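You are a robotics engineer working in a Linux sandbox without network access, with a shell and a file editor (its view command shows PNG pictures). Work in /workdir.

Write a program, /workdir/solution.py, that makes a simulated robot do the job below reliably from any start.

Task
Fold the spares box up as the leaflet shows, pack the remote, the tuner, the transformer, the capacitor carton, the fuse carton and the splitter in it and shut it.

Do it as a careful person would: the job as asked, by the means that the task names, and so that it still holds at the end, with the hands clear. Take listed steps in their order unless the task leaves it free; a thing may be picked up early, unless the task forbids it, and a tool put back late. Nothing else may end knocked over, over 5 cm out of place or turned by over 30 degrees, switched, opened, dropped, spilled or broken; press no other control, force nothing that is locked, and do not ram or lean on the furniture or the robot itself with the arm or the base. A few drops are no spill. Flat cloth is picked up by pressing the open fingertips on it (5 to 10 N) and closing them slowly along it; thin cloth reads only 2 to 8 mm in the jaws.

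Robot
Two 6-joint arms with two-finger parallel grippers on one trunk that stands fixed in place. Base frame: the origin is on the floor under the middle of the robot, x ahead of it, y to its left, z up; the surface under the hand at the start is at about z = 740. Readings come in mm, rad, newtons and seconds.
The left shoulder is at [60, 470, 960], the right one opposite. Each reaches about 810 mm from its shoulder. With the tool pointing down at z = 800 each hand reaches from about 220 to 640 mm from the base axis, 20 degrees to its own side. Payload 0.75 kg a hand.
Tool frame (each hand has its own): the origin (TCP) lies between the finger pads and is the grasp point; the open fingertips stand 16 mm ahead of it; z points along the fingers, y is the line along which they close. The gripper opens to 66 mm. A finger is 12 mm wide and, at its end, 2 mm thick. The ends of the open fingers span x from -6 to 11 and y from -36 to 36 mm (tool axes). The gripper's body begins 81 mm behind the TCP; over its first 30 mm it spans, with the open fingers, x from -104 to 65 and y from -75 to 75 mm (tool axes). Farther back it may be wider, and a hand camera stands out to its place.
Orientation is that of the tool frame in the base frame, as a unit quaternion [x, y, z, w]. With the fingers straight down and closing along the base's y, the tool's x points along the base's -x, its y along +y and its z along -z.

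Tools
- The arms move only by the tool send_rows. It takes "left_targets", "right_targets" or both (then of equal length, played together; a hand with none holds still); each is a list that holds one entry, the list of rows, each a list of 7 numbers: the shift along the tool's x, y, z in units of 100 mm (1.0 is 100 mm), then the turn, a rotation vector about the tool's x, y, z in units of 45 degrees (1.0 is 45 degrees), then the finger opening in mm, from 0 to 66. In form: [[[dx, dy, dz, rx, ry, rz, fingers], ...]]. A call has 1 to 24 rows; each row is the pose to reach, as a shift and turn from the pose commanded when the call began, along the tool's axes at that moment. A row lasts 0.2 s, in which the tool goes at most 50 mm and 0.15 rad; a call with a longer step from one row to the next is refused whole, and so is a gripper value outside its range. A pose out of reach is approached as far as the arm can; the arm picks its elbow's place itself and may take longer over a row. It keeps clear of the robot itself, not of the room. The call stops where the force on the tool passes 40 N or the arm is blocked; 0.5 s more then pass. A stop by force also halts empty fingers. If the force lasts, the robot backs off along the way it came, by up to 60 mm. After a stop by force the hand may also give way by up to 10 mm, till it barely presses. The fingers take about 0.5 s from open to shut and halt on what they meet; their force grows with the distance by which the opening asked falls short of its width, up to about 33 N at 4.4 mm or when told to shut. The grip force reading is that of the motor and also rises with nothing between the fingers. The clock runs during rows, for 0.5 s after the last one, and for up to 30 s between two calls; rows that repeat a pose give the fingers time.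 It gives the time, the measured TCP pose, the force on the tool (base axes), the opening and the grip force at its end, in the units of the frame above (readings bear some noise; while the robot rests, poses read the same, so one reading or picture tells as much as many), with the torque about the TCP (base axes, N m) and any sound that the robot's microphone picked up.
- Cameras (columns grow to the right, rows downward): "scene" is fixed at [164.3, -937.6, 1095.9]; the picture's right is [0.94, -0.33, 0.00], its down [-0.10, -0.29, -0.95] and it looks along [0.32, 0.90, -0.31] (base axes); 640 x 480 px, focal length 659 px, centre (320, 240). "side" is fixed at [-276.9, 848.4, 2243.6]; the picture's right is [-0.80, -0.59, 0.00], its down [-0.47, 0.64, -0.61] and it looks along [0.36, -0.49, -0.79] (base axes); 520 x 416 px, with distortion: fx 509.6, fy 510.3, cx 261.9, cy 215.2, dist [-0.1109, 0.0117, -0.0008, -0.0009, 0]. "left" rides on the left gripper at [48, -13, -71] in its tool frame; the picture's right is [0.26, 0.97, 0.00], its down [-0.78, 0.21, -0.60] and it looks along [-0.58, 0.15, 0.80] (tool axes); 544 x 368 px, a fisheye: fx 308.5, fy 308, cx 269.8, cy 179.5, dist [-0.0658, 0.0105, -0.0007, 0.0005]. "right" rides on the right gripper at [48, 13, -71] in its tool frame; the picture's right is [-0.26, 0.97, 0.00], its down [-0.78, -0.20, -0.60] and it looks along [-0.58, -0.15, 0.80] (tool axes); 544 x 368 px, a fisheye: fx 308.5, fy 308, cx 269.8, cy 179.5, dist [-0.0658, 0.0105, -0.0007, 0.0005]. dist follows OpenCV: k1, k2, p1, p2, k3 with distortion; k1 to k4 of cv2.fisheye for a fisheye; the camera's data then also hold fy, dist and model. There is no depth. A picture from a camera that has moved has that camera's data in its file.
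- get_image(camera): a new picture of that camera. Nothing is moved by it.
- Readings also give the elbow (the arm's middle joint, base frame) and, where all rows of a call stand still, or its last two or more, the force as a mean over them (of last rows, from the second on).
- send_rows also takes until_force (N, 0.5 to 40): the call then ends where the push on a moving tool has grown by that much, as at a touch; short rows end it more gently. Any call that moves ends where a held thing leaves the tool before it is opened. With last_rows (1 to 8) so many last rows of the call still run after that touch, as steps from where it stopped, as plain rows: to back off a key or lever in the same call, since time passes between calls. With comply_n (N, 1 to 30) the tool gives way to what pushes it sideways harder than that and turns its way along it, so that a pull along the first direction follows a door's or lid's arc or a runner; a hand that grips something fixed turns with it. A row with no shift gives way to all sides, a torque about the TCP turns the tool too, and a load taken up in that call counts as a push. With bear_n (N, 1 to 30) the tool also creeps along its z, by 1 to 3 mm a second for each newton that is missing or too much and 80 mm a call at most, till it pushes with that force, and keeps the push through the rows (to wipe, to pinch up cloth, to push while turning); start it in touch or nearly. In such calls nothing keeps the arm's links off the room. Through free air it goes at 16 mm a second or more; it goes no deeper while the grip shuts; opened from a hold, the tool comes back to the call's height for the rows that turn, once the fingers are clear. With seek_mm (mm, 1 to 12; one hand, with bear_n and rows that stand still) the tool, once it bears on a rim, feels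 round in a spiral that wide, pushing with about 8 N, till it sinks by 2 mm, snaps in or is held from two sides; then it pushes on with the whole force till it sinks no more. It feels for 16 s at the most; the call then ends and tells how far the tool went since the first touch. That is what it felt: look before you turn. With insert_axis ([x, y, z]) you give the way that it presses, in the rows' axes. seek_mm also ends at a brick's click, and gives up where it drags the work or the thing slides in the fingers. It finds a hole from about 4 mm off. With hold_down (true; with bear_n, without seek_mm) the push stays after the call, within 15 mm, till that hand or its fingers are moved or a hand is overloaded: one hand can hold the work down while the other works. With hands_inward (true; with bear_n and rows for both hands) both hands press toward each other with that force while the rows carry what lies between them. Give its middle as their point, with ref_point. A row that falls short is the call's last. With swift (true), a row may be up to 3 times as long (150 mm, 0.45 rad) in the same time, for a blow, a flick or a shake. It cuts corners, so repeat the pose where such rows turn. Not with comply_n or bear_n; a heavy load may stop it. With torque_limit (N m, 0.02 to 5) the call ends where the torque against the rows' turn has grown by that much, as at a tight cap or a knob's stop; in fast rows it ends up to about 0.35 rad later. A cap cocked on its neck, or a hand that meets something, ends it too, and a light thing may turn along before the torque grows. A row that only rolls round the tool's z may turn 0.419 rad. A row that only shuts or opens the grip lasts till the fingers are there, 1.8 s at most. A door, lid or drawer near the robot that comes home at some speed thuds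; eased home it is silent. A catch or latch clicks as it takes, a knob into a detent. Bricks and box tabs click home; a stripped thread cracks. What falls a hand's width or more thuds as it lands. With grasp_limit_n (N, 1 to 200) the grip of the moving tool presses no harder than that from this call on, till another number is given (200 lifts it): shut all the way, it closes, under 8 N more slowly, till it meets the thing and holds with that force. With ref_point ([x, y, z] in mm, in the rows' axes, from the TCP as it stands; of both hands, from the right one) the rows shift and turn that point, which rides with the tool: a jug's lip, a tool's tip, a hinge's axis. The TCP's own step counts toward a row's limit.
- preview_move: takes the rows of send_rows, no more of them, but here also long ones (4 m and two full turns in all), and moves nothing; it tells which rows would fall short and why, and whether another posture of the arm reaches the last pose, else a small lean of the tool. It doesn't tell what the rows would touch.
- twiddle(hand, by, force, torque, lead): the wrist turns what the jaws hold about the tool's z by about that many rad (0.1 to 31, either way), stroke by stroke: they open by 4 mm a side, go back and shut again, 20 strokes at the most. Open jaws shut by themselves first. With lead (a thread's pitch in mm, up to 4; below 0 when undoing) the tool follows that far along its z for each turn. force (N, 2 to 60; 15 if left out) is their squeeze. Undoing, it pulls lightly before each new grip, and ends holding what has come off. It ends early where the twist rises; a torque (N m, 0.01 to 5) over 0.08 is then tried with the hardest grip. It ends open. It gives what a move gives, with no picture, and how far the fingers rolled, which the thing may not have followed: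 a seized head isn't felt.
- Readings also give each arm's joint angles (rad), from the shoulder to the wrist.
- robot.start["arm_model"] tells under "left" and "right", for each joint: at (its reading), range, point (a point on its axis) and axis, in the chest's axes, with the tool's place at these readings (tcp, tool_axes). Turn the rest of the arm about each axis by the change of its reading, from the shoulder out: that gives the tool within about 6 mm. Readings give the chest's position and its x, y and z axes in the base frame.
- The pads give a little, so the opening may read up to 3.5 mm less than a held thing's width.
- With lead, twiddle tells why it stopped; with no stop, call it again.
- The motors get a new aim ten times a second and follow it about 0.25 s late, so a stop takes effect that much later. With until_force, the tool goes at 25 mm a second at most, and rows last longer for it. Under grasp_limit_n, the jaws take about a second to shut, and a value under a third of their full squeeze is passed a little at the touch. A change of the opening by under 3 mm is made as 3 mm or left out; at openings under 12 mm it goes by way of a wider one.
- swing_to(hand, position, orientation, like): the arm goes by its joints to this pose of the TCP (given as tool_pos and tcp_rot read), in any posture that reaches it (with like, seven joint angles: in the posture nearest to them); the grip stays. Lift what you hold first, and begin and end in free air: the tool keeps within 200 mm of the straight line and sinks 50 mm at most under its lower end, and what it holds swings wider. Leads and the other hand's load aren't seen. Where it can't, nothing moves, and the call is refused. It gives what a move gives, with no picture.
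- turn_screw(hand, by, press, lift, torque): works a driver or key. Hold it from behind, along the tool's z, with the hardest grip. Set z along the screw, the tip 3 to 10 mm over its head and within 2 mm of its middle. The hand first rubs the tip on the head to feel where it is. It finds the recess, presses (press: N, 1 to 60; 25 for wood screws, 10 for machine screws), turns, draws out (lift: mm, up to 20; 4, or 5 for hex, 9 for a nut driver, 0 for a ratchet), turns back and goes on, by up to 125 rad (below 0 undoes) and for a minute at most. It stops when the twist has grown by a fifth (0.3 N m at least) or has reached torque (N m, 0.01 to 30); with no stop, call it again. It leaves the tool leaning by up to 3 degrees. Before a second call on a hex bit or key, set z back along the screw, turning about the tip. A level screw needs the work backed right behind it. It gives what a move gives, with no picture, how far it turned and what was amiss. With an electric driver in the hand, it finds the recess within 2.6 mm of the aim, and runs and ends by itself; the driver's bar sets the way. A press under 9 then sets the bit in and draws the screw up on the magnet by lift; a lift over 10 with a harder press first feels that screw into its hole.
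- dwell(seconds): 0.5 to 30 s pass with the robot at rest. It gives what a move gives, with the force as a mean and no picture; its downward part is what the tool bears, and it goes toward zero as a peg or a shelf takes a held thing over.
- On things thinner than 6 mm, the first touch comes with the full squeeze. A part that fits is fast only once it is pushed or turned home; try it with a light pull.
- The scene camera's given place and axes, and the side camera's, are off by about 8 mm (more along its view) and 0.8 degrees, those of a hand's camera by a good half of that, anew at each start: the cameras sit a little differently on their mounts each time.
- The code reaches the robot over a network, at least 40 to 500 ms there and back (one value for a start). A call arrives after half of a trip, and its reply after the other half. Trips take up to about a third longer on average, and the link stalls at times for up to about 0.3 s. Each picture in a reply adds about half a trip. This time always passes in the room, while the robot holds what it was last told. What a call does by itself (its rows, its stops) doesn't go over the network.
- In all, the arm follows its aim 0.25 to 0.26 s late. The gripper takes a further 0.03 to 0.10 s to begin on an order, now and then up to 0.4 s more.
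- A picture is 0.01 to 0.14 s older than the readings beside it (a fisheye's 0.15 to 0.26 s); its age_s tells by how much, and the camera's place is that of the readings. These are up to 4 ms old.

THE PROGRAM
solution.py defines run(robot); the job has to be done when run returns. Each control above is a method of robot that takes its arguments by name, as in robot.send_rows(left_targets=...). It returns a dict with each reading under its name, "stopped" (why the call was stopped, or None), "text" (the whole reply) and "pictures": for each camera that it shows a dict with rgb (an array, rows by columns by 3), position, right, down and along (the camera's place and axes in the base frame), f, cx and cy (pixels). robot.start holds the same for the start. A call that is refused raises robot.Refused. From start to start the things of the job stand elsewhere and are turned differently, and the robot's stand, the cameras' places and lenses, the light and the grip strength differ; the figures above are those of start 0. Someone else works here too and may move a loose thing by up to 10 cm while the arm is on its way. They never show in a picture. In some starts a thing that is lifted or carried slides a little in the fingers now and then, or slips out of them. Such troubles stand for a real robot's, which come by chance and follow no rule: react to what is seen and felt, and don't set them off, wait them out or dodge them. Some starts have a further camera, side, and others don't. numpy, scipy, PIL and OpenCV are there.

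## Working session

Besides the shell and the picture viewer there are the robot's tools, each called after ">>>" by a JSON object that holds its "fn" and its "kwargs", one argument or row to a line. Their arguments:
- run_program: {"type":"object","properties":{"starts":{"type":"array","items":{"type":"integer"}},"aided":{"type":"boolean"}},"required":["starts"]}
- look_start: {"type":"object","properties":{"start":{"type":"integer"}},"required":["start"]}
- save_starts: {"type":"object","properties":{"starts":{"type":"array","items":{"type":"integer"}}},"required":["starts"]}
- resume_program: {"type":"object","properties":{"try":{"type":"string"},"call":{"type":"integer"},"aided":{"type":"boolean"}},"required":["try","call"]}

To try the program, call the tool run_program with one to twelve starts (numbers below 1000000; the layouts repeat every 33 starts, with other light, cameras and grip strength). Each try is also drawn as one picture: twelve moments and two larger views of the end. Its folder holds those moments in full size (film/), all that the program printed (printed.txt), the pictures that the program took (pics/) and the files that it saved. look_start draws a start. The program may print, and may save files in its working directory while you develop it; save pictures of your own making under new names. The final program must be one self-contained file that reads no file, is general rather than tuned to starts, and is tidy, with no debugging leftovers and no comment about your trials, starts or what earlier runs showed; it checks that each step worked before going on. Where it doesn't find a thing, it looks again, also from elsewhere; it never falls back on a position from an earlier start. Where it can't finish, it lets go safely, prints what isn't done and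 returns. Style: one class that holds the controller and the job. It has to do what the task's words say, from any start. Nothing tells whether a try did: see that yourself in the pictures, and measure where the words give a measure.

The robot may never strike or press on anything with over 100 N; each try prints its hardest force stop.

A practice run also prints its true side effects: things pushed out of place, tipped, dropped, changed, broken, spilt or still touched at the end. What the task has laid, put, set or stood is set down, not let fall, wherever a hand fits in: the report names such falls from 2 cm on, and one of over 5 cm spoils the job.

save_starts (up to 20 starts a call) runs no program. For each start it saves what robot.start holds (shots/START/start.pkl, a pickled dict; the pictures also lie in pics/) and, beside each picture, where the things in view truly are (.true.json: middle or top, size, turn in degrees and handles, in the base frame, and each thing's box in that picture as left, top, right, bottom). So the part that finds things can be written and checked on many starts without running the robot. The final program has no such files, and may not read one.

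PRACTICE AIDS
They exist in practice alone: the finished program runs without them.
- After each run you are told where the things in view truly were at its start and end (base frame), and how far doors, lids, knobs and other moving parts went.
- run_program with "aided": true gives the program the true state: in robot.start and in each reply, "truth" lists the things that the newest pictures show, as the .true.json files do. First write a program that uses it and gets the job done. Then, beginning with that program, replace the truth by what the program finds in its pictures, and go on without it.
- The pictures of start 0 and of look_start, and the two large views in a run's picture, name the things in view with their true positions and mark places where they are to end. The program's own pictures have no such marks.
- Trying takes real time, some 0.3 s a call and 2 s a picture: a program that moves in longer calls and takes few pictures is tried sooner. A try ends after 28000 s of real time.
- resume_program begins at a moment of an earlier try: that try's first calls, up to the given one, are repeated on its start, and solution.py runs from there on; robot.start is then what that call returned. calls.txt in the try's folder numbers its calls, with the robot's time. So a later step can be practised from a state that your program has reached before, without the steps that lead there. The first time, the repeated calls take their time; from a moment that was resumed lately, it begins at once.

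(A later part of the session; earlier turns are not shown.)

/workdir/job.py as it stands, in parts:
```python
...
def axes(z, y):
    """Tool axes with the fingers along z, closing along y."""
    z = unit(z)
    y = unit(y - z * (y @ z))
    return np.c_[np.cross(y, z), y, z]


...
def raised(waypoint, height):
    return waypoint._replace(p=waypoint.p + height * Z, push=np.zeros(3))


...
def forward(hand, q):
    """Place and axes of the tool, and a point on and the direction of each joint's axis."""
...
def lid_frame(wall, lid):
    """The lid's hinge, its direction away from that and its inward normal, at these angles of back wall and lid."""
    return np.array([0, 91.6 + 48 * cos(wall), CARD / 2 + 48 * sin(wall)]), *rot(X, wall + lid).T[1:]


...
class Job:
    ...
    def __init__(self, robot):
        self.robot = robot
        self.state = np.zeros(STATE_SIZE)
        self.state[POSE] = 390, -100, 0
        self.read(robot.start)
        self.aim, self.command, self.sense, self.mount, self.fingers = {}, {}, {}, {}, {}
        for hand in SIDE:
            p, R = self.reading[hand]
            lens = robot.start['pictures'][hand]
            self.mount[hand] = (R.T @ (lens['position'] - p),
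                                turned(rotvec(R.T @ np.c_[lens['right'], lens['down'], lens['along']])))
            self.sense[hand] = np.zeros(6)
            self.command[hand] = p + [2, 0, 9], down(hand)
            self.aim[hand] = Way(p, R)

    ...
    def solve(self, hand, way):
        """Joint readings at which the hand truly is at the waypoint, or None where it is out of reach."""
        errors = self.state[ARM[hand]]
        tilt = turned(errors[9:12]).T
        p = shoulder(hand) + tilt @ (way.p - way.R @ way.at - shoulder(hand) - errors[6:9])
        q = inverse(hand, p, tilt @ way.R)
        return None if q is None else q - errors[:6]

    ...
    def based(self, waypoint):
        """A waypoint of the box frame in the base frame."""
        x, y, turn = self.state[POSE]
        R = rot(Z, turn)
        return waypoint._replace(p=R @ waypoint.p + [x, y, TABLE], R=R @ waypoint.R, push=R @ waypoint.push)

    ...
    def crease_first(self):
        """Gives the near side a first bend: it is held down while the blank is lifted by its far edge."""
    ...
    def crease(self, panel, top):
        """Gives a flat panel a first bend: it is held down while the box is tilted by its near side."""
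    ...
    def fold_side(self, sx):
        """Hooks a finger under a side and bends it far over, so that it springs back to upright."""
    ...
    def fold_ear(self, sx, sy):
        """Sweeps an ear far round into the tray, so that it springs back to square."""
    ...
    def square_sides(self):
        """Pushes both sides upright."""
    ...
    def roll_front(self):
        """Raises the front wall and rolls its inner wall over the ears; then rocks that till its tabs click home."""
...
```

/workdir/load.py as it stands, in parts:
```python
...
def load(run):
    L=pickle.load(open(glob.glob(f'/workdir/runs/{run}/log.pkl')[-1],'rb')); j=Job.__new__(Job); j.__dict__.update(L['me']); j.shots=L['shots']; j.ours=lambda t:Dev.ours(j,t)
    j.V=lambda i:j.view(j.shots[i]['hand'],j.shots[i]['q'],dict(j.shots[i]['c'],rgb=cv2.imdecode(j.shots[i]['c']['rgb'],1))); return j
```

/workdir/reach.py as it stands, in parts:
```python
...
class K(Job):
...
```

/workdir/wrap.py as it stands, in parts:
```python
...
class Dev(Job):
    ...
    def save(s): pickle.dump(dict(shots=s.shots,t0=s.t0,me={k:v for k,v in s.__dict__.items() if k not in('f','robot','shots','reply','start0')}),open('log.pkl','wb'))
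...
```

```bash
cd /workdir; for s in 1 3 5 8 26 27 15 18 31; do echo "== $s"; W=170 ./ls_ 050_start$s | grep -v "LOOK drag" | tail -4; done; for s in 2 12 30; do echo "== $s"; W=170 ./ls_ 050_start$s | tail -22; done
```

```text
== 1
201 LOOK ear -1 -1 0.80 (395,-59,-4) err [-0.4 0.2 -0.4] *nfe=87/87
217 LOOK ear 1 -1 0.90 (392,-57,-4) err [0.6 -0.2 -0.3] *ffe=86/87
233 LOOK ear -1 1 0.88 (393,-57,-4) err [-0.3 -0.3 -0.4] *nbe=89/91
235 FAILED ear 1 1 the left hand cannot reach [573. 23. 767.]
== 3
193 LOOK ear -1 -1 0.74 (404,-51,-3) err [-0.6 0. -0.9] *nfe=85/89
209 LOOK ear 1 -1 0.83 (402,-47,-3) err [-0.6 -0.5 -0.7] nfe=85/89 *ffe=87/86
225 LOOK ear -1 1 0.81 (402,-48,-4) err [0.1 -0.4 -0.2] nfe=85/89 *nbe=88/91
226 FAILED ear 1 1 the left hand cannot reach [584. 25. 830.]
== 5
57 share 0.74 (405,-43,9) mat 248.0 -480.0 496.0 foot 668.0 rem(488,372,-66) e1 tun(392,-284,24) e6 tra(596,312,6) e2 cap(400,-408,24) e1 fus(316,-392,27) e12 spl(476,-37
121 FAILED first the right hand cannot reach [581. -42. 792.]
== 8
116 peek
118 peek
125 LOOK first 0.10 (400,-58,2) err [64.9 75. -9.7]/-5 *ns=0/12
126 NOT GOOD near side 0.1
== 26
57 share 0.78 (294,-78,-5) mat 160.0 -536.0 436.0 foot 584.0 rem(388,340,12) e1 tun(520,-328,24) e6 tra(520,320,-84) e2 cap(388,-416,78) e2 fus(296,-472,27) e11 spl(304,-
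97 FAILED first the right hand cannot reach [578. -48. 740.]
== 27
57 share 0.82 (376,-18,19) mat 200.0 -432.0 536.0 foot 560.0 rem(480,452,15) e4 tun(488,-368,-45) e6 tra(512,360,84) e5 cap(396,-388,78) e5 fus(648,-112,-63) e16 spl(296,
102 FAILED first the right hand cannot reach [582. -46. 753.]
== 15
230 LOOK ear -1 -1 0.75 (406,-59,-3) err [0. -0.5 -0.5] ns=81/85 *nfe=87/88
246 LOOK ear 1 -1 0.85 (401,-55,-3) err [-0.2 -0.3 0.2] *ffe=87/86
262 LOOK ear -1 1 0.84 (402,-54,-3) err [-0.3 -0.2 0.2] *nbe=88/90
264 FAILED ear 1 1 the left hand cannot reach [582. 27. 788.]
== 18
201 LOOK ear -1 -1 0.80 (395,-59,-4) err [-0.4 0.2 -0.4] *nfe=87/87
217 LOOK ear 1 -1 0.90 (392,-57,-4) err [0.6 -0.2 -0.3] *ffe=86/87
233 LOOK ear -1 1 0.88 (393,-57,-4) err [-0.3 -0.3 -0.4] *nbe=89/91
235 FAILED ear 1 1 the left hand cannot reach [573. 23. 767.]
== 31
193 LOOK ear -1 -1 0.74 (404,-51,-3) err [-0.6 0. -0.9] *nfe=85/89
209 LOOK ear 1 -1 0.83 (402,-47,-3) err [-0.6 -0.5 -0.7] nfe=85/89 *ffe=87/86
225 LOOK ear -1 1 0.81 (402,-48,-4) err [0.1 -0.4 -0.2] nfe=85/89 *nbe=88/91
226 FAILED ear 1 1 the left hand cannot reach [584. 25. 830.]
== 2
57 share 0.82 (376,-18,19) mat 200.0 -432.0 536.0 foot 560.0 rem(480,452,15) e4 tun(488,-368,-45) e6 tra(512,360,84) e5 cap(396,-388,78) e5 fus(648,-112,-63) e16 spl(296,
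63 LOOK drag 0.79 (376,-17,18) err [-0.5 1. -0.1]
76 LOOK drag 0.93 (407,-46,9) err [-1.2 1. -0.1]
87 LOOK drag 0.94 (410,-54,5) err [-1.3 0.2 -0.2]
100 LOOK drag 0.94 (412,-54,3) err [-1. 0. -0.9]
102 FAILED first the right hand cannot reach [582. -46. 753.]
== 12
257 LOOK ear -1 1 0.86 (401,-53,-4) err [-1.2 -0.7 0.1] nfe=85/89 *nbe=87/90
273 LOOK ear 1 1 0.89 (401,-53,-4) err [-1. -0.8 0.1] nfe=85/89 *fbe=90/90
285 LOOK square 0.90 (403,-55,-4) err [-0.8 -1.4 0.6] *ns=88/88 nfe=85/89 *fs=88/86
301 LOOK crease front 0.89 (404,-60,-5) err [-0.1 -2. 0.7] *fW=16/16 nfe=84/89
325 LOOK roll 0.88 (397,-51,-6) err [-1.1 0.4 0.1] *fW=90/86 *Wt=78/81 *iW=101/100 ffe=90/85
341 LOOK crease back 0.78 (395,-47,-4) err [-0.8 0.4 0.5] *bW=13/14
353 LOOK raise 0.80 (350,-99,0) err [-1.3 -0. 0.3]
366 LOOK raise 0.66 (347,-103,0) err [-1.7 -0.5 -0.2] Wt=77/81 *bW=40/40 ffe=90/84
385 LOOK far wing 0.68 (346,-104,0) err [-1. -0.1 -0.2] Wt=77/81 flap=-7/-0 ffe=90/83 *fw=85/82
397 LOOK near wing 0.61 (382,-81,-14) err [0.3 0.3 0.6] Wt=77/81 flap=-7/-0
416 LOOK near wing 0.67 (379,-84,-15) err [-1.2 -0.6 -0.1] Wt=77/81 flap=-9/-0 *nw=81/81 ffe=90/83
428 LOOK flap 0.69 (373,-31,0) err [-0.5 0.4 0.1] Wt=76/81 flap=-9/-0
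442 LOOK flap 0.66 (376,-30,0) err [-0.6 0.7 0.4] Wt=76/82 *flap=58/60
576 peek fW=90 Wt=76 iW=102 bW=66 lid=27 nfe=90 nbe=87 fbe=90
578 peek fW=90 Wt=76 iW=102 bW=66 lid=27 nfe=90 nbe=88 fbe=90
580 peek fW=90 Wt=76 iW=102 bW=67 lid=27 nfe=90 nbe=88 fbe=90
582 peek fW=90 Wt=76 iW=102 bW=67 lid=27 nfe=90 nbe=88 fbe=90
584 peek fW=90 Wt=76 iW=102 bW=67 lid=27 nfe=90 nbe=88 fbe=90
586 peek fW=90 Wt=76 iW=102 bW=67 lid=27 nfe=90 nbe=88 fbe=90
587 !! heard: click, click
588 peek fW=90 Wt=80 iW=99 bW=67 lid=27 nfe=90 nbe=88 ffe=90
595 LOOK shut 0.54 (385,-67,0) err [-1.4 0.3 0.5] *bW=50/87 *lid=21/89 *flap=76/93
== 30
299 LOOK ear -1 1 0.91 (387,-48,1) err [0.5 0.1 0.5] nfe=84/89 *nbe=89/90
315 LOOK ear 1 1 0.93 (387,-48,0) err [0.8 -0.3 0.4] nfe=84/89 *fbe=90/90
327 LOOK square 0.92 (390,-50,0) err [0.2 -1.4 -0.1] *ns=86/85 nfe=84/88 *fs=90/87
343 LOOK crease front 0.92 (389,-54,0) err [0.9 -1.2 -0.5] *fW=16/17 nfe=84/88
358 !! heard: click, click
365 LOOK roll 0.91 (381,-45,-1) err [0.1 0.6 -0.2] *fW=90/88 *Wt=81/82 *iW=98/100
381 LOOK crease back 0.75 (380,-45,-1) err [0.1 0.4 0. ] *bW=14/13
393 LOOK raise 0.77 (350,-101,0) err [1. 0.7 0.1]
405 LOOK raise 0.67 (349,-103,0) err [0.7 1. -0.4] *bW=40/41
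424 LOOK far wing 0.68 (347,-105,-1) err [0.4 1.1 -0.1] *fw=86/83
436 LOOK near wing 0.65 (378,-81,-14) err [0.1 0.7 -0.5]
455 LOOK near wing 0.68 (375,-82,-15) err [-0.2 1.3 0. ] flap=-6/-1 *nw=83/82
467 LOOK flap 0.68 (372,-31,0) err [-0. 0.8 -0.3] flap=-6/-1
481 LOOK flap 0.71 (375,-32,1) err [-0.1 0.1 -0.5] *flap=58/58 fw=86/82
617 peek fW=90 Wt=81 iW=98 bW=68 lid=27 nfe=90 nbe=89 fbe=90
619 peek fW=90 Wt=81 iW=98 bW=69 lid=27 nfe=90 nbe=89 fbe=90
621 peek fW=90 Wt=81 iW=98 bW=69 lid=27 nfe=90 nbe=89 fbe=90
623 peek fW=90 Wt=81 iW=98 bW=69 lid=27 nfe=90 nbe=89 fbe=90
625 peek fW=90 Wt=81 iW=98 bW=70 lid=27 nfe=90 nbe=89 fbe=90
627 peek fW=90 Wt=81 iW=98 bW=69 lid=28 nfe=90 nbe=89 fbe=90
629 peek fW=90 Wt=81 iW=98 bW=69 lid=28 nfe=90 nbe=89 ffe=90
636 LOOK shut 0.50 (384,-59,1) err [-0.2 0.6 -0.6] *bW=52/85 *lid=21/91 *flap=70/94 nw=76/81 fw=86/82
```

```bash
cd /workdir && sed -i 's|d=$(ls -d runs/${1:-\*}\* . tail -1);|d=runs/$1;|' lg && cat lg | head -3 | cut -c1-100; ./lq 050_start12 | awk '/KEPT splitter/{f=1} f' | head -14; ./lq 050_start2 | awk '/KEPT splitter/{f=1} f' | head -12;  echo; ./lq 050_start8 | awk '/KEPT clear/{f=1} f' | head -30
```

```text
#!/bin/bash
d=runs/$1; [ -z "$1" ] && d=$(ls -d runs/* | tail -1); cut -c1-${W:-190} $d/log.txt | sed -E 's/ [a-
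564 KEPT splitter t=915
565 m l (0,356,161) e(0,0,-1) g0
567 m l (1,129,195) e(1,2,-3) g0
569 m l (11,3,111) e(11,-6,26) g0
570 m r (-2,-102,124) e(-2,-15,-10) g33
571 m r (2,-88,106) e(2,-9,-2) g33
572 m r (5,-80,92) e(5,-7,-3) g33
573 m l (0,108,41) e(0,-2,3) g0
574 m l (-1,90,41) e(-1,-3,3) g0
575 m r (-7,-58,91) e(-7,11,-2) g35 l (-1,88,41) e(-1,-5,3) g0
576 peek fW=90 Wt=76 iW=102 bW=66 lid=27 nfe=90 nbe=87 fbe=90
577 m r (-10,-51,89) e(-10,14,0) g35 l (-4,86,41) e(-4,-7,3) g0
578 peek fW=90 Wt=76 iW=102 bW=66 lid=27 nfe=90 nbe=88 fbe=90
579 m r (-12,-45,87) e(-12,16,0) g30 l (-5,82,43) e(-5,-11,5) g0
614 KEPT splitter t=1146
615 m l (1,357,153) e(1,-3,-2) g0
617 m l (2,129,194) e(2,1,-4) g0
619 m l (9,2,114) e(9,-7,28) g0
620 m r (-2,-105,127) e(-2,-17,-7) g33
621 m r (2,-85,106) e(2,-7,-2) g34
622 m r (6,-78,97) e(6,-4,1) g33
623 m l (5,107,46) e(5,-3,8) g0
624 m l (7,92,46) e(7,-1,8) g0
625 m r (-4,-59,94) e(-4,10,1) g34 l (4,88,43) e(4,-5,5) g0
626 peek fW=90 Wt=80 iW=99 bW=12 lid=62 nbe=88 nw=77 fbe=92
627 m r (-7,-52,91) e(-7,13,1) g34 l (1,86,42) e(1,-7,4) g0

94 KEPT clear t=162
98 LOOK drag 0.75 (319,-151,16) err [-0.1 0.5 0. ]
100 m l (1,202,15) e(1,2,0) g0 r (-2,-41,12) e(-2,-1,-3) g0
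101 !! left hand out of reach, approached as far as the arm can: row 1 (row 1: the arm would meet the robot's body; short by 4.0 mm and 0.0 rad)
101 m l (1,196,31) e(0,0,0) g0 r (-4,-41,9) e(-4,-1,6) g0
102 m l (-4,197,1) e(-4,-3,-1) g0 r (-1,-42,7) e(-1,-2,4) g0
103 m l (-1,199,1) e(-1,-1,-1) g0 r (-1,-40,8) e(-1,0,5) g0
108 LOOK drag 0.08 (403,-55,0) err [70.9 74.3 -11.5]
109 KEPT drag t=184
110 m l (-131,0,92) e(-2,0,2) g0 r (172,1,101) e(1,1,11) g65
111 m l (-129,-2,20) e(0,-2,4) g0 r (171,3,25) e(0,3,12) g65
112 m l (-133,4,1) e(-4,4,-2) g0 r (171,1,0) e(1,1,0) g65
113 m r (162,-2,0) e(-2,-2,0) g65
114 m r (77,7,174) e(-16,7,-14) g65 l (-132,4,0) e(-3,4,-2) g0
116 peek
117 m r (156,5,15) e(-8,5,-5) g65 l (-129,0,2) e(0,0,-1) g0
118 peek
119 m r (179,-3,14) e(3,-3,-1) g65
125 LOOK first 0.10 (400,-58,2) err [64.9 75. -9.7]/-5 *ns=0/12
126 KEPT first t=211
126 NOT GOOD near side 0.1
```

```bash
cd /workdir && ./lq 050_start1 | awk '/LOOK square/{f=1} f' | cut -c1-120; ./lq 050_start12 | awk '/KEPT crease front/{f=1} /KEPT roll/{f=0} f' | cut -c1-120;
```

```text
275 LOOK square 0.89 (401,-54,-4) err [0.1 -1.5 -0.2] *ns=88/88 *fs=87/85
276 KEPT square t=417
278 m l (-117,24,37) e(1,-1,0) g40 r (18,-110,15) e(-2,2,0) g0
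279 m l (-115,22,27) e(2,-3,3) g40 r (17,-114,1) e(-3,-2,-2) g0
280 m l (-116,22,26) e(1,-3,2) g2
281 m l (-115,-8,85) e(3,3,-3) g2
283 m r (20,-112,90) e(0,0,0) g0
284 m l (-117,22,28) e(0,-3,4) g2
285 m l (-118,22,27) e(0,-3,3) g30
286 m l (-117,26,90) e(1,1,0) g30
291 LOOK crease front 0.89 (400,-59,-5) err [-0.6 -1.4 -0.7] *fW=15/15
292 KEPT crease front t=444
294 m l (0,52,15) e(0,2,0) g0 r (3,-208,23) e(3,0,2) g0
295 m l (-2,54,2) e(-2,4,-1) g0 r (-2,-207,7) e(-2,1,-1) g0
296 m r (-2,-86,90) e(-2,2,0) g54
297 m r (-2,-73,86) e(-2,0,0) g54 l (-2,54,1) e(-2,4,-2) g0
297 . 30 -0.0 5.0
298 m r (-1,-56,73) e(-1,2,1) g55 l (-1,54,1) e(-2,4,-1) g0
298 . 60 0.1 5.0
299 m r (-1,-51,54) e(-1,2,1) g53 l (-1,55,1) e(-2,4,-2) g0
299 . 90 1.1 6.4
300 m r (-1,-57,36) e(-1,0,1) g47 l (-2,55,1) e(-2,5,-2) g0
300 . 120 1.0 7.1
301 m r (0,-69,22) e(0,-1,-2) g26 l (-1,54,1) e(-2,4,-1) g0
301 . 150 -1.1 6.6
302 m l (-1,55,2) e(-1,5,-1) g0 r (-1,-80,13) e(-1,6,3) g22
303 m r (-2,-81,13) e(-2,7,2) g22
304 m r (-1,-81,14) e(-1,7,3) g20
305 m r (-2,-83,16) e(-2,5,5) g22
306 m r (-2,-84,18) e(-2,4,7) g17
307 m r (-2,-84,15) e(-2,5,4) g19
308 m r (-5,-82,12) e(-5,6,1) g40
314 LOOK roll 0.70 (398,-73,-5) err [-0.4 -13.8 -0.2] *fW=51/80 *Wt=55/82 *iW=46/100
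315 KEPT roll t=484
315 NOT GOOD inner wall 45.6
302 KEPT crease front t=456
304 m l (2,51,16) e(2,1,1) g0 r (0,-208,21) e(0,0,0) g0
305 m l (1,53,3) e(1,3,1) g0 r (0,-207,8) e(0,1,0) g0
306 m r (-1,-86,93) e(-1,2,3) g54
307 m r (0,-71,88) e(0,1,2) g54 l (0,53,3) e(0,3,0) g0
307 . 30 -0.5 4.8
308 m r (1,-54,76) e(1,3,4) g55 l (2,53,3) e(1,2,1) g0
308 . 60 1.8 6.1
309 m r (-1,-51,54) e(-1,2,1) g55 l (1,53,3) e(1,2,1) g0
309 . 90 1.4 7.8
310 m r (1,-56,38) e(1,1,3) g47 l (1,53,3) e(1,2,0) g0
310 . 120 3.2 10.3
311 m r (1,-58,35) e(1,0,0) g47 l (2,54,3) e(1,3,0) g0
311 . 120 -0.3 10.0
312 m r (-1,-74,20) e(-1,-5,-4) g28 l (1,53,3) e(1,3,0) g0
312 . 150 -6.4 7.2
313 m l (1,52,3) e(1,2,1) g0 r (-3,-81,12) e(-3,5,2) g25
314 m r (-3,-84,12) e(-3,4,1) g13
315 m r (-3,-86,12) e(-3,3,1) g9
316 m r (-3,-87,11) e(-3,1,0) g9
317 m r (-3,-86,11) e(-3,2,0) g10
318 m r (-3,-87,11) e(-3,2,0) g9
319 m r (-1,-88,12) e(-1,0,1) g40
325 LOOK roll 0.88 (397,-51,-6) err [-1.1 0.4 0.1] *fW=90/86 *Wt=78/81 *iW=101/100 ffe=90/85
```

```bash
cd /workdir && for r in 050_start2 050_start30 049_start0; do ./lq $r | awk '/KEPT crease front/{f=1} /KEPT roll/{f=0} f' | cut -c1-120 | tail -13; echo; done; ls runs/050_start12/pics | grep scene | tail -12 | tr '\n' ' '; cat mont.py crop.py
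```

```text
361 m r (1,-54,51) e(1,-1,-1) g55 l (1,53,3) e(1,3,1) g0
361 . 90 -1.3 7.3
362 m r (1,-58,37) e(1,-1,3) g46 l (0,54,3) e(1,4,0) g0
362 . 120 1.6 8.6
363 m r (1,-72,23) e(1,-4,-1) g30 l (0,54,3) e(1,3,0) g0
363 . 150 -3.4 7.1
364 m l (1,55,2) e(1,5,-1) g0 r (0,-82,14) e(0,4,4) g22
365 m r (0,-83,14) e(0,5,3) g19
366 m r (0,-88,16) e(0,0,5) g9
367 !! heard: click, click
367 m r (0,-88,15) e(0,0,4) g9
368 m r (2,-88,13) e(2,0,2) g40
374 LOOK roll 0.81 (397,-51,-4) err [0.8 1.3 -0.6] *fW=90/87 *Wt=80/82 *iW=99/100 ffe=90/84

352 m r (0,-54,36) e(0,3,1) g46 l (-2,52,2) e(-2,2,-1) g0
352 . 120 2.5 9.2
353 m r (0,-55,35) e(0,2,0) g46 l (-2,52,2) e(-2,2,-1) g0
353 . 120 1.1 10.0
354 m r (0,-73,20) e(0,-4,-4) g30 l (-2,52,2) e(-2,2,-1) g0
354 . 150 -5.8 7.4
355 m l (-2,51,2) e(-2,1,-1) g0 r (0,-81,11) e(0,5,1) g24
356 m r (0,-82,12) e(0,6,1) g19
357 m r (0,-87,12) e(0,1,1) g9
358 !! heard: click, click
358 m r (0,-89,10) e(0,-1,-1) g9
359 m r (3,-86,13) e(3,2,2) g40
365 LOOK roll 0.91 (381,-45,-1) err [0.1 0.6 -0.2] *fW=90/88 *Wt=81/82 *iW=98/100

280 m r (1,-56,36) e(1,1,1) g47 l (-3,52,1) e(-2,2,-2) g0
280 . 120 1.5 8.7
281 m r (1,-70,22) e(1,-2,-2) g27 l (-3,52,1) e(-2,2,-1) g0
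281 . 150 -2.0 7.8
282 m l (-2,52,1) e(-2,2,-2) g0 r (1,-82,14) e(1,4,4) g22
283 m r (1,-83,14) e(1,5,3) g19
284 m r (1,-87,14) e(1,1,3) g11
285 m r (1,-90,13) e(1,-1,2) g9
286 m r (3,-88,14) e(3,0,3) g9
287 !! heard: click, click
287 m r (2,-89,13) e(2,-1,2) g9
288 m r (0,-88,13) e(0,0,2) g40
294 LOOK roll 0.93 (395,-53,-6) err [1.1 -0.1 -0.4] *fW=90/88 *Wt=80/83 *iW=99/100 ffe=90/83

628_scene.json 628_scene.png 630_scene.json 630_scene.png 632_scene.json 632_scene.png 634_scene.json 634_scene.png 636_scene.json 636_scene.png 639_scene.json 639_scene.png import sys,cv2,numpy as np,glob,os
def mont(files,out,cols=4,w=480):
    ims=[]
    for f in files:
        i=cv2.imread(f); h=int(w*0.72); k=min(w/i.shape[1],h/i.shape[0]); i=cv2.resize(i,None,fx=k,fy=k,interpolation=cv2.INTER_AREA if k<1 else cv2.INTER_CUBIC)
        c=np.zeros((h,w,3),np.uint8); c[:i.shape[0],:i.shape[1]]=i[:h,:w]; cv2.putText(c,os.path.basename(f)[:-4],(3,15),0,0.5,(0,255,255),1); ims.append(c)
    while len(ims)%cols: ims.append(ims[0]*0)
    cv2.imwrite(out,np.vstack([np.hstack(ims[i:i+cols]) for i in range(0,len(ims),cols)]))
if __name__=='__main__':
    run=sorted(glob.glob('runs/%s*'%sys.argv[1]))[-1] if sys.argv[1]!='last' else sorted(glob.glob('runs/*'))[-1]
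    pat=sys.argv[2] if len(sys.argv)>2 else '*'
    cols=int(sys.argv[3]) if len(sys.argv)>3 else 4; w=int(sys.argv[4]) if len(sys.argv)>4 else 400
    fs=sum([sorted(f for f in glob.glob(run+'/pics/'+p+'.png') if '/000_' not in f) for p in pat.split(',')],[])
    mont(fs,'v/m.png',cols,w)
import cv2,glob,numpy as np,sys
run=sorted(glob.glob('/workdir/runs/%s*'%('' if sys.argv[1]=='last' else sys.argv[1])))[-1]
fs=[f for f in sorted(glob.glob(run+'/pics/*%s.png'%(sys.argv[4] if len(sys.argv)>4 else 'scene'))) if '/000_' not in f]
x0,y0,x1,y1=eval(sys.argv[3]); sel=[fs[i] for i in eval(sys.argv[2])]; k=440/(x1-x0)
ims=[cv2.resize(cv2.imread(f)[y0:y1,x0:x1],None,fx=k,fy=k,interpolation=cv2.INTER_CUBIC) for f in sel]
while len(ims)%3: ims.append(ims[0]*0)
cv2.imwrite('/workdir/v/m.png',np.vstack([np.hstack(ims[i:i+3]) for i in range(0,len(ims),3)]))
```

```bash
cd /workdir && cat > sc.py <<'E'
# sc.py run:callmin-callmax ... -> v/m.png: scene pictures cropped round the box
import sys,glob,json,cv2,numpy as np,os
ims=[]
for a in sys.argv[1:]:
    run,r=a.split(':'); cam='scene'
    if '/' in r: r,cam=r.split('/')
    lo,hi=(map(int,r.split('-')) if '-' in r else (int(r),int(r)))
    for f in sorted(glob.glob(f'/workdir/runs/{run}/pics/*_{cam}.png')):
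        n=int(os.path.basename(f).split('_')[0])
        if not lo<=n<=hi: continue
        c=json.load(open(f[:-3]+'json')); im=cv2.imread(f)
        if cam in('scene','side'):
            R=np.c_[c['right'],c['down'],c['along']]; l=(np.array([380,-40,800])-c['position'])@R; u,v=l[:2]/l[2]*c['f']+[c['cx'],c['cy']]; w=200*c['f']/l[2]
            im=cv2.warpAffine(im,np.float32([[200/w,0,200-u*200/w],[0,200/w,160-v*200/w]]),(400,320),flags=cv2.INTER_CUBIC)
        else: im=cv2.resize(im,(400,320))
        cv2.putText(im,f'{run[4:]} {n}',(3,15),0,.5,(0,255,255),1); ims.append(im)
k=min(3,len(ims))
while len(ims)%k: ims.append(ims[0]*0)
cv2.imwrite('/workdir/v/m.png',np.vstack([np.hstack(ims[i:i+k]) for i in range(0,len(ims),k)]))
E
ls runs/050_start{2,12,30,1}/pics | grep -E "scene.png" | tr '\n' ' ' | sed 's/_scene.png//g'; head -c 600 runs/050_start12/pics/628_scene.json; ls runs/050_start12/film
```

```text
000 154 156 159 184 201 225 242 259 277 294 306 323 347 000 155 157 160 185 202 225 254 271 288 305 317 334 359 376 402 422 453 481 624 626 628 630 632 634 636 639 000 162 164 167 231 248 295 313 330 347 364 376 393 416 432 457 477 508 537 680 682 684 686 688 690 692 695 000 152 154 157 194 211 268 295 312 329 346 358 374 397 413 438 458 489 517 662 664 666 668 670 672 674 677 {"position": [127.5, 801.2, 1141.4], "right": [-0.9438, -0.3306, 0.0], "down": [-0.1182, 0.3373, -0.9339], "along": [0.3088, -0.8814, -0.3574], "f": 603.1, "cx": 320.0, "cy": 240.0, "age_s": 0.121}00_0s.png
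01_50s.png
02_142s.png
03_208s.png
04_339s.png
05_449s.png
06_545s.png
07_640s.png
08_838s.png
09_945s.png
10_958s.png
11_968s.png
```

```bash
cd /workdir && python sc.py 050_start12:517-662 050_start2:537-680 050_start30:481-624
```

```text
(no output)
```

View /workdir/v/m.png

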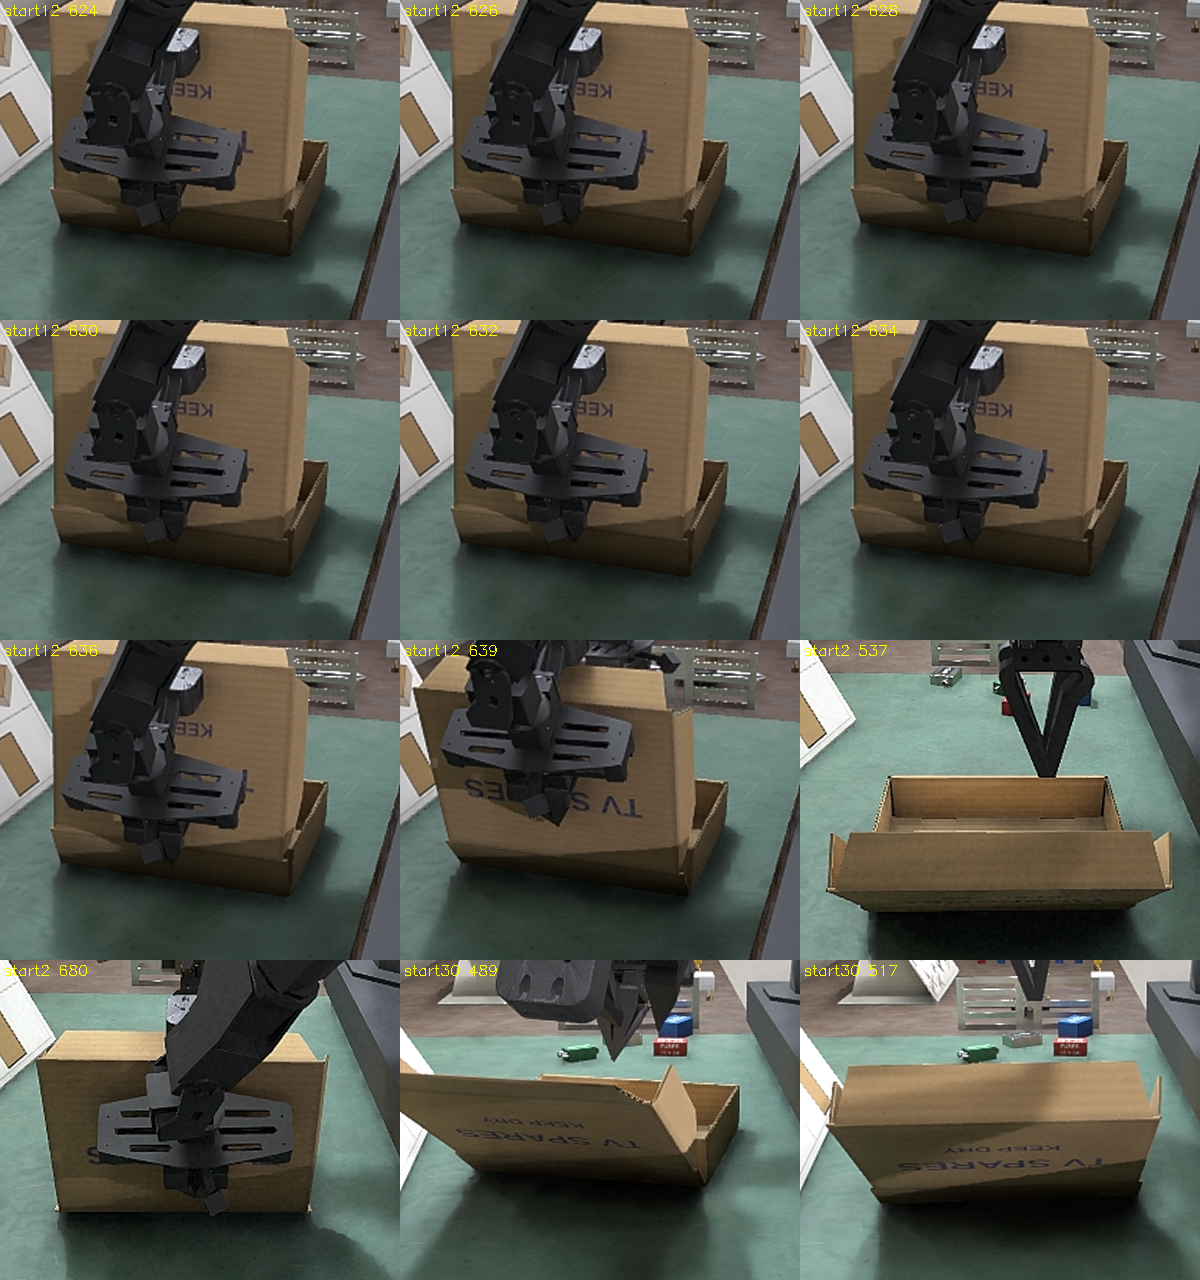

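```bash
cd /workdir && cat > wing1.py <<'E'
from reach import *
def tool(sx,flip,b,th,slant,s,d):
    hinge, along, inward = lid_frame(b,0)
    outward = sx * X * cos(th) + inward * sin(th)
    return way(hinge + s * along + 112 * sx * X + d * outward, axes(-along * cos(slant) - outward * sin(slant), flip*np.cross(along, sx * outward)), 0)
F=np.array([(x,sg*y,16-u) for sg in (1,-1) for u in range(70) for x in (-.5-.21*u,9.3+.35*u) for y in (1.3+.09*u,3.4+.42*u)])
def maxangle(sx,flip,slant,s,d):
    hinge, along, inward = lid_frame(41,0)
    for th in range(120,180):
        w=tool(sx,flip,41,th,slant,s,d); P=(F-w.at)@w.R.T+w.p-hinge
        if (P[P@along<173]@inward).min()<1.3: return th
for sx in (-1,1):
  for flip in (1,-1):
    print('sx',sx,'flip',flip,'| max angle at (s,d)=(136,27),(140,31),(143,32):',*['%d:%s'%(g,[maxangle(sx,flip,g,s,d) for s,d in((136,27),(140,31),(143,32))]) for g in (20,30,45,60)])
k=K()
for sx,poses in ((-1,[(380,-80,-15),(380,-80,0),(380,-30,0)]),(1,[(350,-100,0),(350,-30,0)])):
  for pose in poses:
    k.state[POSE]=pose
    for flip in (1,-1):
        print(sx,pose,flip,'rows: slant; cols theta 0..165')
        for g in (10,20,30,45,60):
            o=[]
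            for th in (0,30,60,90,120,140,160):
                q=k.solve('left',k.based(tool(sx,flip,41,th,g,140,31)))
                if q is None: o.append('  -  ')
                else: m=np.minimum(JOINT_HIGH-q,q-JOINT_LOW); m[4]=min(m[4],q[4]-.15); o.append('%d:%03d'%(m.argmin(),m.min()*100))
            if any(':' in x for x in o): print('  ',g,*o)
E
python wing1.py
```

```text
sx -1 flip 1 | max angle at (s,d)=(136,27),(140,31),(143,32): 20:[145, 151, 153] 30:[150, 154, 156] 45:[155, 158, 159] 60:[158, 160, 161]
sx -1 flip -1 | max angle at (s,d)=(136,27),(140,31),(143,32): 20:[141, 148, 151] 30:[148, 153, 155] 45:[154, 158, 159] 60:[158, 160, 161]
sx 1 flip 1 | max angle at (s,d)=(136,27),(140,31),(143,32): 20:[141, 148, 151] 30:[148, 153, 155] 45:[154, 158, 159] 60:[158, 160, 161]
sx 1 flip -1 | max angle at (s,d)=(136,27),(140,31),(143,32): 20:[145, 151, 153] 30:[150, 154, 156] 45:[155, 158, 159] 60:[158, 160, 161]
-1 (380, -80, -15) 1 rows: slant; cols theta 0..165
   10 4:063 4:058 4:063 4:074 4:087 1:086 5:067
   20 4:050 4:034 4:048 4:073 1:089 5:079 5:055
   30 4:045 4:009 4:039 4:077 1:083 5:068 5:046
   45 3:003   -   4:045 4:092 4:071 4:051 5:037
   60 3:033 5:002 5:059 5:074 4:046 4:021 4:005
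-1 (380, -80, -15) -1 rows: slant; cols theta 0..165
   10 4:062   -   5:058 4:075 4:088 1:085 1:079
   20 4:050   -   4:047 4:073 1:088 1:078 1:070
   30 4:046   -   4:039 4:078 1:082 1:069 1:059
   45   -   4:004 4:045 4:093 1:070 4:050 4:036
   60 3:037 4:044 4:067 1:084 4:045 4:020 4:004
-1 (380, -80, 0) 1 rows: slant; cols theta 0..165
   10 4:030 4:019 4:026 4:040 4:054 4:062 5:064
   20 3:017 4:-08 4:018 4:046 4:067 5:065 5:049
   30 3:031   -   4:029 4:060 5:063 5:051 5:039
   45 2:043 5:000 5:035 5:051 5:046 5:038 5:030
   60 5:055 5:003 5:020 5:038 5:037 5:031 5:023
-1 (380, -80, 0) -1 rows: slant; cols theta 0..165
   10 4:029   -   4:025 4:041 4:055 4:063 4:069
   20 3:008 4:-11 4:019 4:047 4:068 4:079 4:087
   30 3:037 4:008 4:031 4:061 4:085 1:090 1:082
   45 2:045 4:046 4:060 4:088 1:085 1:075 1:066
   60 2:057 4:079 4:091 1:086 4:060 4:048 4:041
-1 (380, -30, 0) 1 rows: slant; cols theta 0..165
   10 2:037 4:029 4:035 4:048 4:062 4:069 5:073
   20 2:029 4:000 4:022 4:050 4:072 5:076 5:059
   30 3:009   -   4:027 4:060 5:074 5:062 5:049
   45 2:026 5:004 5:041 5:059 5:056 5:048 5:039
   60 2:037 5:009 5:020 5:043 5:045 5:040 5:033
-1 (380, -30, 0) -1 rows: slant; cols theta 0..165
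   10 2:035 5:001 4:033 4:048 4:062 4:070 4:076
   20 2:028   -   4:022 4:050 4:072 4:084 4:092
   30 3:017 4:002 4:028 4:060 4:086 1:097 1:088
   45 2:027 4:043 4:055 4:084 4:092 4:078 4:068
   60 2:039 2:067 4:084 4:093 4:066 4:052 4:042
1 (350, -100, 0) 1 rows: slant; cols theta 0..165
   10 1:050 1:054 1:062 1:072 4:057 5:044   -  
   20 1:036 1:042 1:055 1:070 4:049 4:030   -  
   30 1:018 1:024 1:044 1:066 4:050 4:018 4:-04
   45   -     -     -   1:054 4:065 4:030 4:012
   60   -     -     -   1:034 1:069 4:059 4:048
1 (350, -100, 0) -1 rows: slant; cols theta 0..165
   10 5:009 5:049 1:064 1:073 4:057 4:049 4:046
   20 5:001 5:036 1:057 1:071 4:049 4:031 4:022
   30   -   5:024 1:047 1:067 4:049 4:019 4:-02
   45   -     -   1:018 1:056 4:064 4:029 5:007
   60   -     -     -   1:038 5:066 5:038 5:002
1 (350, -30, 0) 1 rows: slant; cols theta 0..165
   10 1:056 1:061 1:071 4:078 4:063 5:026 5:008
   20 1:043 1:051 1:065 1:081 4:052 4:035 5:016
   30 1:028 1:038 1:057 1:078 4:046 4:017 4:008
   45   -     -   1:039 1:070 4:055 4:018 4:008
   60   -     -     -   1:057 4:076 4:046 4:044
1 (350, -30, 0) -1 rows: slant; cols theta 0..165
   10 5:021 5:063 1:072 4:078 4:064 4:057 4:056
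   20 5:013 5:050 1:066 4:080 4:052 4:037 4:032
   30 5:005 5:040 1:059 1:079 4:046 4:018 4:009
   45   -   1:010 1:042 1:071 4:054 4:017 4:006
   60   -     -   2:000 1:059 5:069 5:034 5:023
```

```bash
cd /workdir && grep -h '!!' runs/050*/log.txt | grep -v heard | cut -c1-200 | sort | uniq -c; grep -l '!! .*reach' runs/050*/log.txt; cat > reach3.py <<'E'
# feasible box x per op with real arm errors; platform clearance of the nominal pose
from reach import *
ERR=[pickle.load(open(f,'rb'))['me']['state'][:36] for f in sorted(glob.glob('runs/050*/log.pkl'))] if not os.path.exists('err.npy') else np.load('err.npy')
np.save('err.npy',ERR)
BODY=np.array([(x,y,16-b) for b in (97,127) for x,y in [(sx*20,sy*75) for sx in(1,-1) for sy in(1,-1)]+[(x,sy*30) for x in(-104,65) for sy in(1,-1)]])
def clear(h,q):
    p,R=forward(h,q)[:2]; P=BODY@R.T+p; return np.maximum(P[:,0]-178,P[:,2]-833).min()
K.peek=lambda s:None
def test3(op,x,y,ang,turn=0,n=6,dy=12,dt=4):
    ok=0; c=99; m4=9; m=9
    for i in range(n):
        k=K(); k.state[:36]=ERR[i*2%len(ERR)]; k.state[POSE]=x,y+dy*(-1)**i,turn+dt*(-1)**(i//2)
        for a,v in ang.items(): k.state[HINGE[a]]=v
        try: op(k)
        except RuntimeError: continue
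        Q=np.array([q for h,q,w in k.Q]); ok+=1; m4=min(m4,Q[:,4].min()); c=min(c,min(clear(h,q) for h,q,w in k.Q)); m=min(m,(JOINT_HIGH[1]-Q[:,1]).min())
    return '%d/%-3d%s'%(ok,c,'s' if m4<.2 else ' ')
if __name__=='__main__':
    k=K(); k.state=pickle.load(open('runs/050_start8/log.pkl','rb'))['me']['state']; k.state[POSE]=319,-151,16
    print('start 8 pin', [clear('left',k.solve('left',k.based(raised(pin('left',0,200,5,15),z)))) for z in (0,13,29)])
    A={'near side':88,'far side':17,'back wall':12,'far back ear':-37,'far front ear':-37,'near back ear':-20,'near front ear':-20}
    ops=dict(first=lambda k:k.crease_first(),sideN=lambda k:k.fold_side(-1),crF=lambda k:k.crease('far side',36),sideF=lambda k:k.fold_side(1),eNF=lambda k:k.fold_ear(-1,-1),eFF=lambda k:k.fold_ear(1,-1),eNB=lambda k:k.fold_ear(-1,1),eFB=lambda k:k.fold_ear(1,1),
      sq=lambda k:k.square_sides(),crFW=lambda k:k.crease('front wall',36),roll=lambda k:k.roll_front(),crBW=lambda k:k.crease('back wall',42))
    print('   ',*('%-6s'%n for n in ops))
    for x in (365,375,385,395,405,415,425): print(x,*(test3(op,x,-55,A if n!='sideN' else {'near side':14}) for n,op in ops.items()))
E
time python reach3.py
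```

```text
      1 101 !!  left hand out of reach, approached as far as the arm can: row 1 (row 1: the arm would meet the robot's body; short by 4.0 mm and 0.0 rad)
      1 113 !!  left hand out of reach, approached as far as the arm can: row 2 (row 2: the arm would meet the robot's body; short by 4.0 mm and 0.0 rad)
      1 69 !! stopped in row 4 (left hand): the held thing left the tool; the commanded pose is now the measured one stopped in row 4 (left hand): the held thing left the tool; the commanded pose is now the m
runs/050_start18/log.txt
runs/050_start8/log.txt
start 8 pin [np.float64(-4.744082393247368), np.float64(8.223090876607671), np.float64(24.18242537622541)]
    first  sideN  crF    sideF  eNF    eFF    eNB    eFB    sq     crFW   roll   crBW  
365 6/3    6/-7   6/-5 s 6/97   6/0    6/71   6/2    6/72   6/26   6/-12  6/96   6/-18 
375 6/6    6/-7   6/-2 s 6/99   6/0    6/81   6/4    6/82   6/28   6/-9   6/99   6/-8  
385 6/11   6/-7   6/0    6/99   6/0    6/91   6/4    5/99   6/29   6/0    6/99   6/0   
395 6/21   6/-4   6/10   6/99   6/4    6/99   6/4    5/99   6/35   6/9    6/99   6/8   
405 4/31   6/-1   6/20   6/99   6/11   6/99   6/11   4/99   6/45   6/19   6/99   6/18  
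415 2/51   6/5    4/30   6/99   6/21   6/99   6/21   4/99   6/55   6/29   6/99   6/28  
425 1/63   6/15   4/40   4/99   6/31   6/99   6/31   3/99   6/65   6/39   6/99   6/38  
real	0m8.072s
user	0m7.986s
sys	0m0.196s
```

```bash
cd /workdir && sed -n '100,104p' runs/050_start8/calls.txt | cut -c1-400; ./lg 050_start18 | grep -B4 -A8 '!! left'; grep -rn "out of reach" dev*.py | cut -c1-260
```

```text
100 171.1 s send_rows
101 172.1 s send_rows
102 176.8 s send_rows
103 177.7 s send_rows
104 179.2 s send_rows
109 LOOK first 0.93 (390,-55,-3) err [1. -0.4 -0.5] *ns=16/17
110 KEPT first t=200
111 m l (-167,50,92) e(3,0,2) g66 r (-2,-65,92) e(-2,0,2) g0
112 m l (-167,50,14) e(3,0,1) g66 r (-1,-64,18) e(-1,1,3) g0
113 !! left hand out of reach, approached as far as the arm can: row 2 (row 2: the arm would meet the robot's body; short by 4.0 mm and 0.0 rad)
113 m l (-138,45,27) e(0,0,0) g66 r (-6,-68,2) e(-6,-3,-1) g0
114 m l (-156,48,22) e(-9,-2,2) g66 r (-5,-68,2) e(-5,-3,-1) g0
114 . 46.7 9.0 9.3
115 m l (-154,47,24) e(-6,-3,4) g66 r (-6,-68,2) e(-5,-3,-1) g0
115 . 46.7 6.4 11.6
116 m l (-151,46,25) e(-3,-4,6) g66 r (-5,-67,2) e(-5,-3,-1) g0
116 . 46.7 3.5 12.0
117 m l (-135,47,27) e(13,-3,8) g66 r (-6,-66,3) e(-5,-2,0) g0
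```

```bash
cd /workdir && for s in 27 3; do ./lq 050_start$s | awk '/LOOK drag/{f=1} /KEPT drag/{f=0} f' | grep -v ",1[2-9]) e" | cut -c1-100; done; for s in 1 2 5 12 15 18 26 30 31; do ./ls_ 050_start$s | grep "LOOK drag" | awk '{printf "%s ", $5}'; echo; done
```

```text
66 m l (-4,203,0) e(-4,3,-3) g0 r (-2,-41,3) e(-2,-1,1) g0
67 m l (-7,198,1) e(-7,-2,-1) g0 r (0,-38,4) e(0,2,2) g0
68 m l (-4,198,1) e(-4,-2,-2) g0 r (1,-39,4) e(1,1,1) g0
69 m l (3,202,1) e(3,2,-1) g0 r (0,-40,4) e(0,0,1) g0
70 m l (3,203,1) e(3,3,-2) g0 r (0,-41,5) e(0,-1,2) g0
71 m l (4,202,1) e(4,2,-1) g0 r (1,-42,5) e(1,-2,2) g0
76 LOOK drag 0.93 (407,-46,9) err [-1.2 1. -0.1]
79 m l (0,204,0) e(0,4,-2) g0 r (-1,-42,4) e(-1,-2,1) g0
80 m l (-8,198,0) e(-8,-2,-2) g0 r (5,-42,4) e(5,-2,2) g0
81 m l (-1,199,1) e(-1,-1,-1) g0 r (3,-42,4) e(3,-2,2) g0
82 m l (-1,200,1) e(-1,0,-2) g0 r (2,-41,4) e(2,-1,2) g0
87 LOOK drag 0.94 (410,-54,5) err [-1.3 0.2 -0.2]
90 m l (-3,202,0) e(-3,2,-2) g0 r (-2,-41,4) e(-2,-1,1) g0
91 m l (-7,198,1) e(-7,-2,-2) g0 r (6,-43,4) e(6,-3,2) g0
92 m l (-2,200,0) e(-2,0,-2) g0 r (3,-43,4) e(3,-3,2) g0
93 m l (2,202,1) e(2,2,-2) g0 r (-6,-36,5) e(-6,4,2) g0
94 m l (3,201,1) e(3,1,-1) g0 r (-6,-37,4) e(-6,3,2) g0
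95 m l (4,201,1) e(4,1,-1) g0 r (1,-42,4) e(1,-2,2) g0
100 LOOK drag 0.94 (412,-54,3) err [-1. 0. -0.9]
63 LOOK drag 0.71 (397,-43,37) err [0.5 0. 0. ]
66 m l (-3,202,2) e(-3,2,-1) g0 r (-4,-38,2) e(-4,2,0) g0
67 m l (-8,196,1) e(-8,-4,-2) g0 r (6,-46,3) e(6,-6,0) g0
68 m l (1,200,2) e(1,0,-1) g0 r (0,-43,3) e(0,-3,0) g0
73 LOOK drag 0.13 (412,-61,7) err [-13.7 -11.3 -14.6]
76 m l (-4,202,1) e(-4,2,-1) g0 r (-2,-42,3) e(-2,-2,0) g0
77 m l (-8,194,2) e(-8,-6,-1) g0 r (8,-48,3) e(8,-8,0) g0
78 m l (0,198,2) e(0,-2,-1) g0 r (-10,-35,3) e(-10,5,0) g0
79 m l (3,200,1) e(3,0,-2) g0 r (-4,-40,2) e(-4,0,0) g0
80 m l (5,202,1) e(5,2,-1) g0 r (-1,-42,2) e(-1,-2,0) g0
81 m l (4,201,1) e(4,1,-1) g0 r (0,-41,3) e(0,-1,1) g0
86 LOOK drag 0.15 (418,-58,6) err [-17. -13.5 -12.8]
89 m l (-2,203,1) e(-2,3,-2) g0 r (-4,-43,2) e(-4,-3,-1) g0
90 m l (-9,198,1) e(-9,-2,-1) g0 r (9,-46,3) e(9,-6,0) g0
91 m l (-3,199,1) e(-3,-1,-1) g0 r (-5,-37,2) e(-5,3,0) g0
92 m l (2,202,1) e(2,2,-1) g0 r (-7,-35,3) e(-7,5,0) g0
93 m l (3,201,2) e(3,1,-1) g0 r (-6,-35,3) e(-6,5,0) g0
94 m l (5,201,2) e(5,1,-1) g0 r (5,-46,2) e(5,-6,0) g0
99 LOOK drag 0.16 (423,-56,5) err [-16.6 -13. -13.2]
(344,-126,-3) (394,-72,-2) (403,-59,-1) 
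(381,-218,-7) (410,-70,0) (411,-61,1) 
(405,-43,9) (411,-52,6) (411,-54,4) 
(360,-200,-18) (402,-85,-7) (407,-64,-3) 
(326,-187,-18) (396,-78,-5) (406,-58,-2) 
(355,-73,-10) (390,-55,-4) 
(294,-78,-6) (407,-52,1) 
(368,-222,6) (384,-75,2) (386,-61,1) 
(359,-118,-17) (410,-56,-4) 
```

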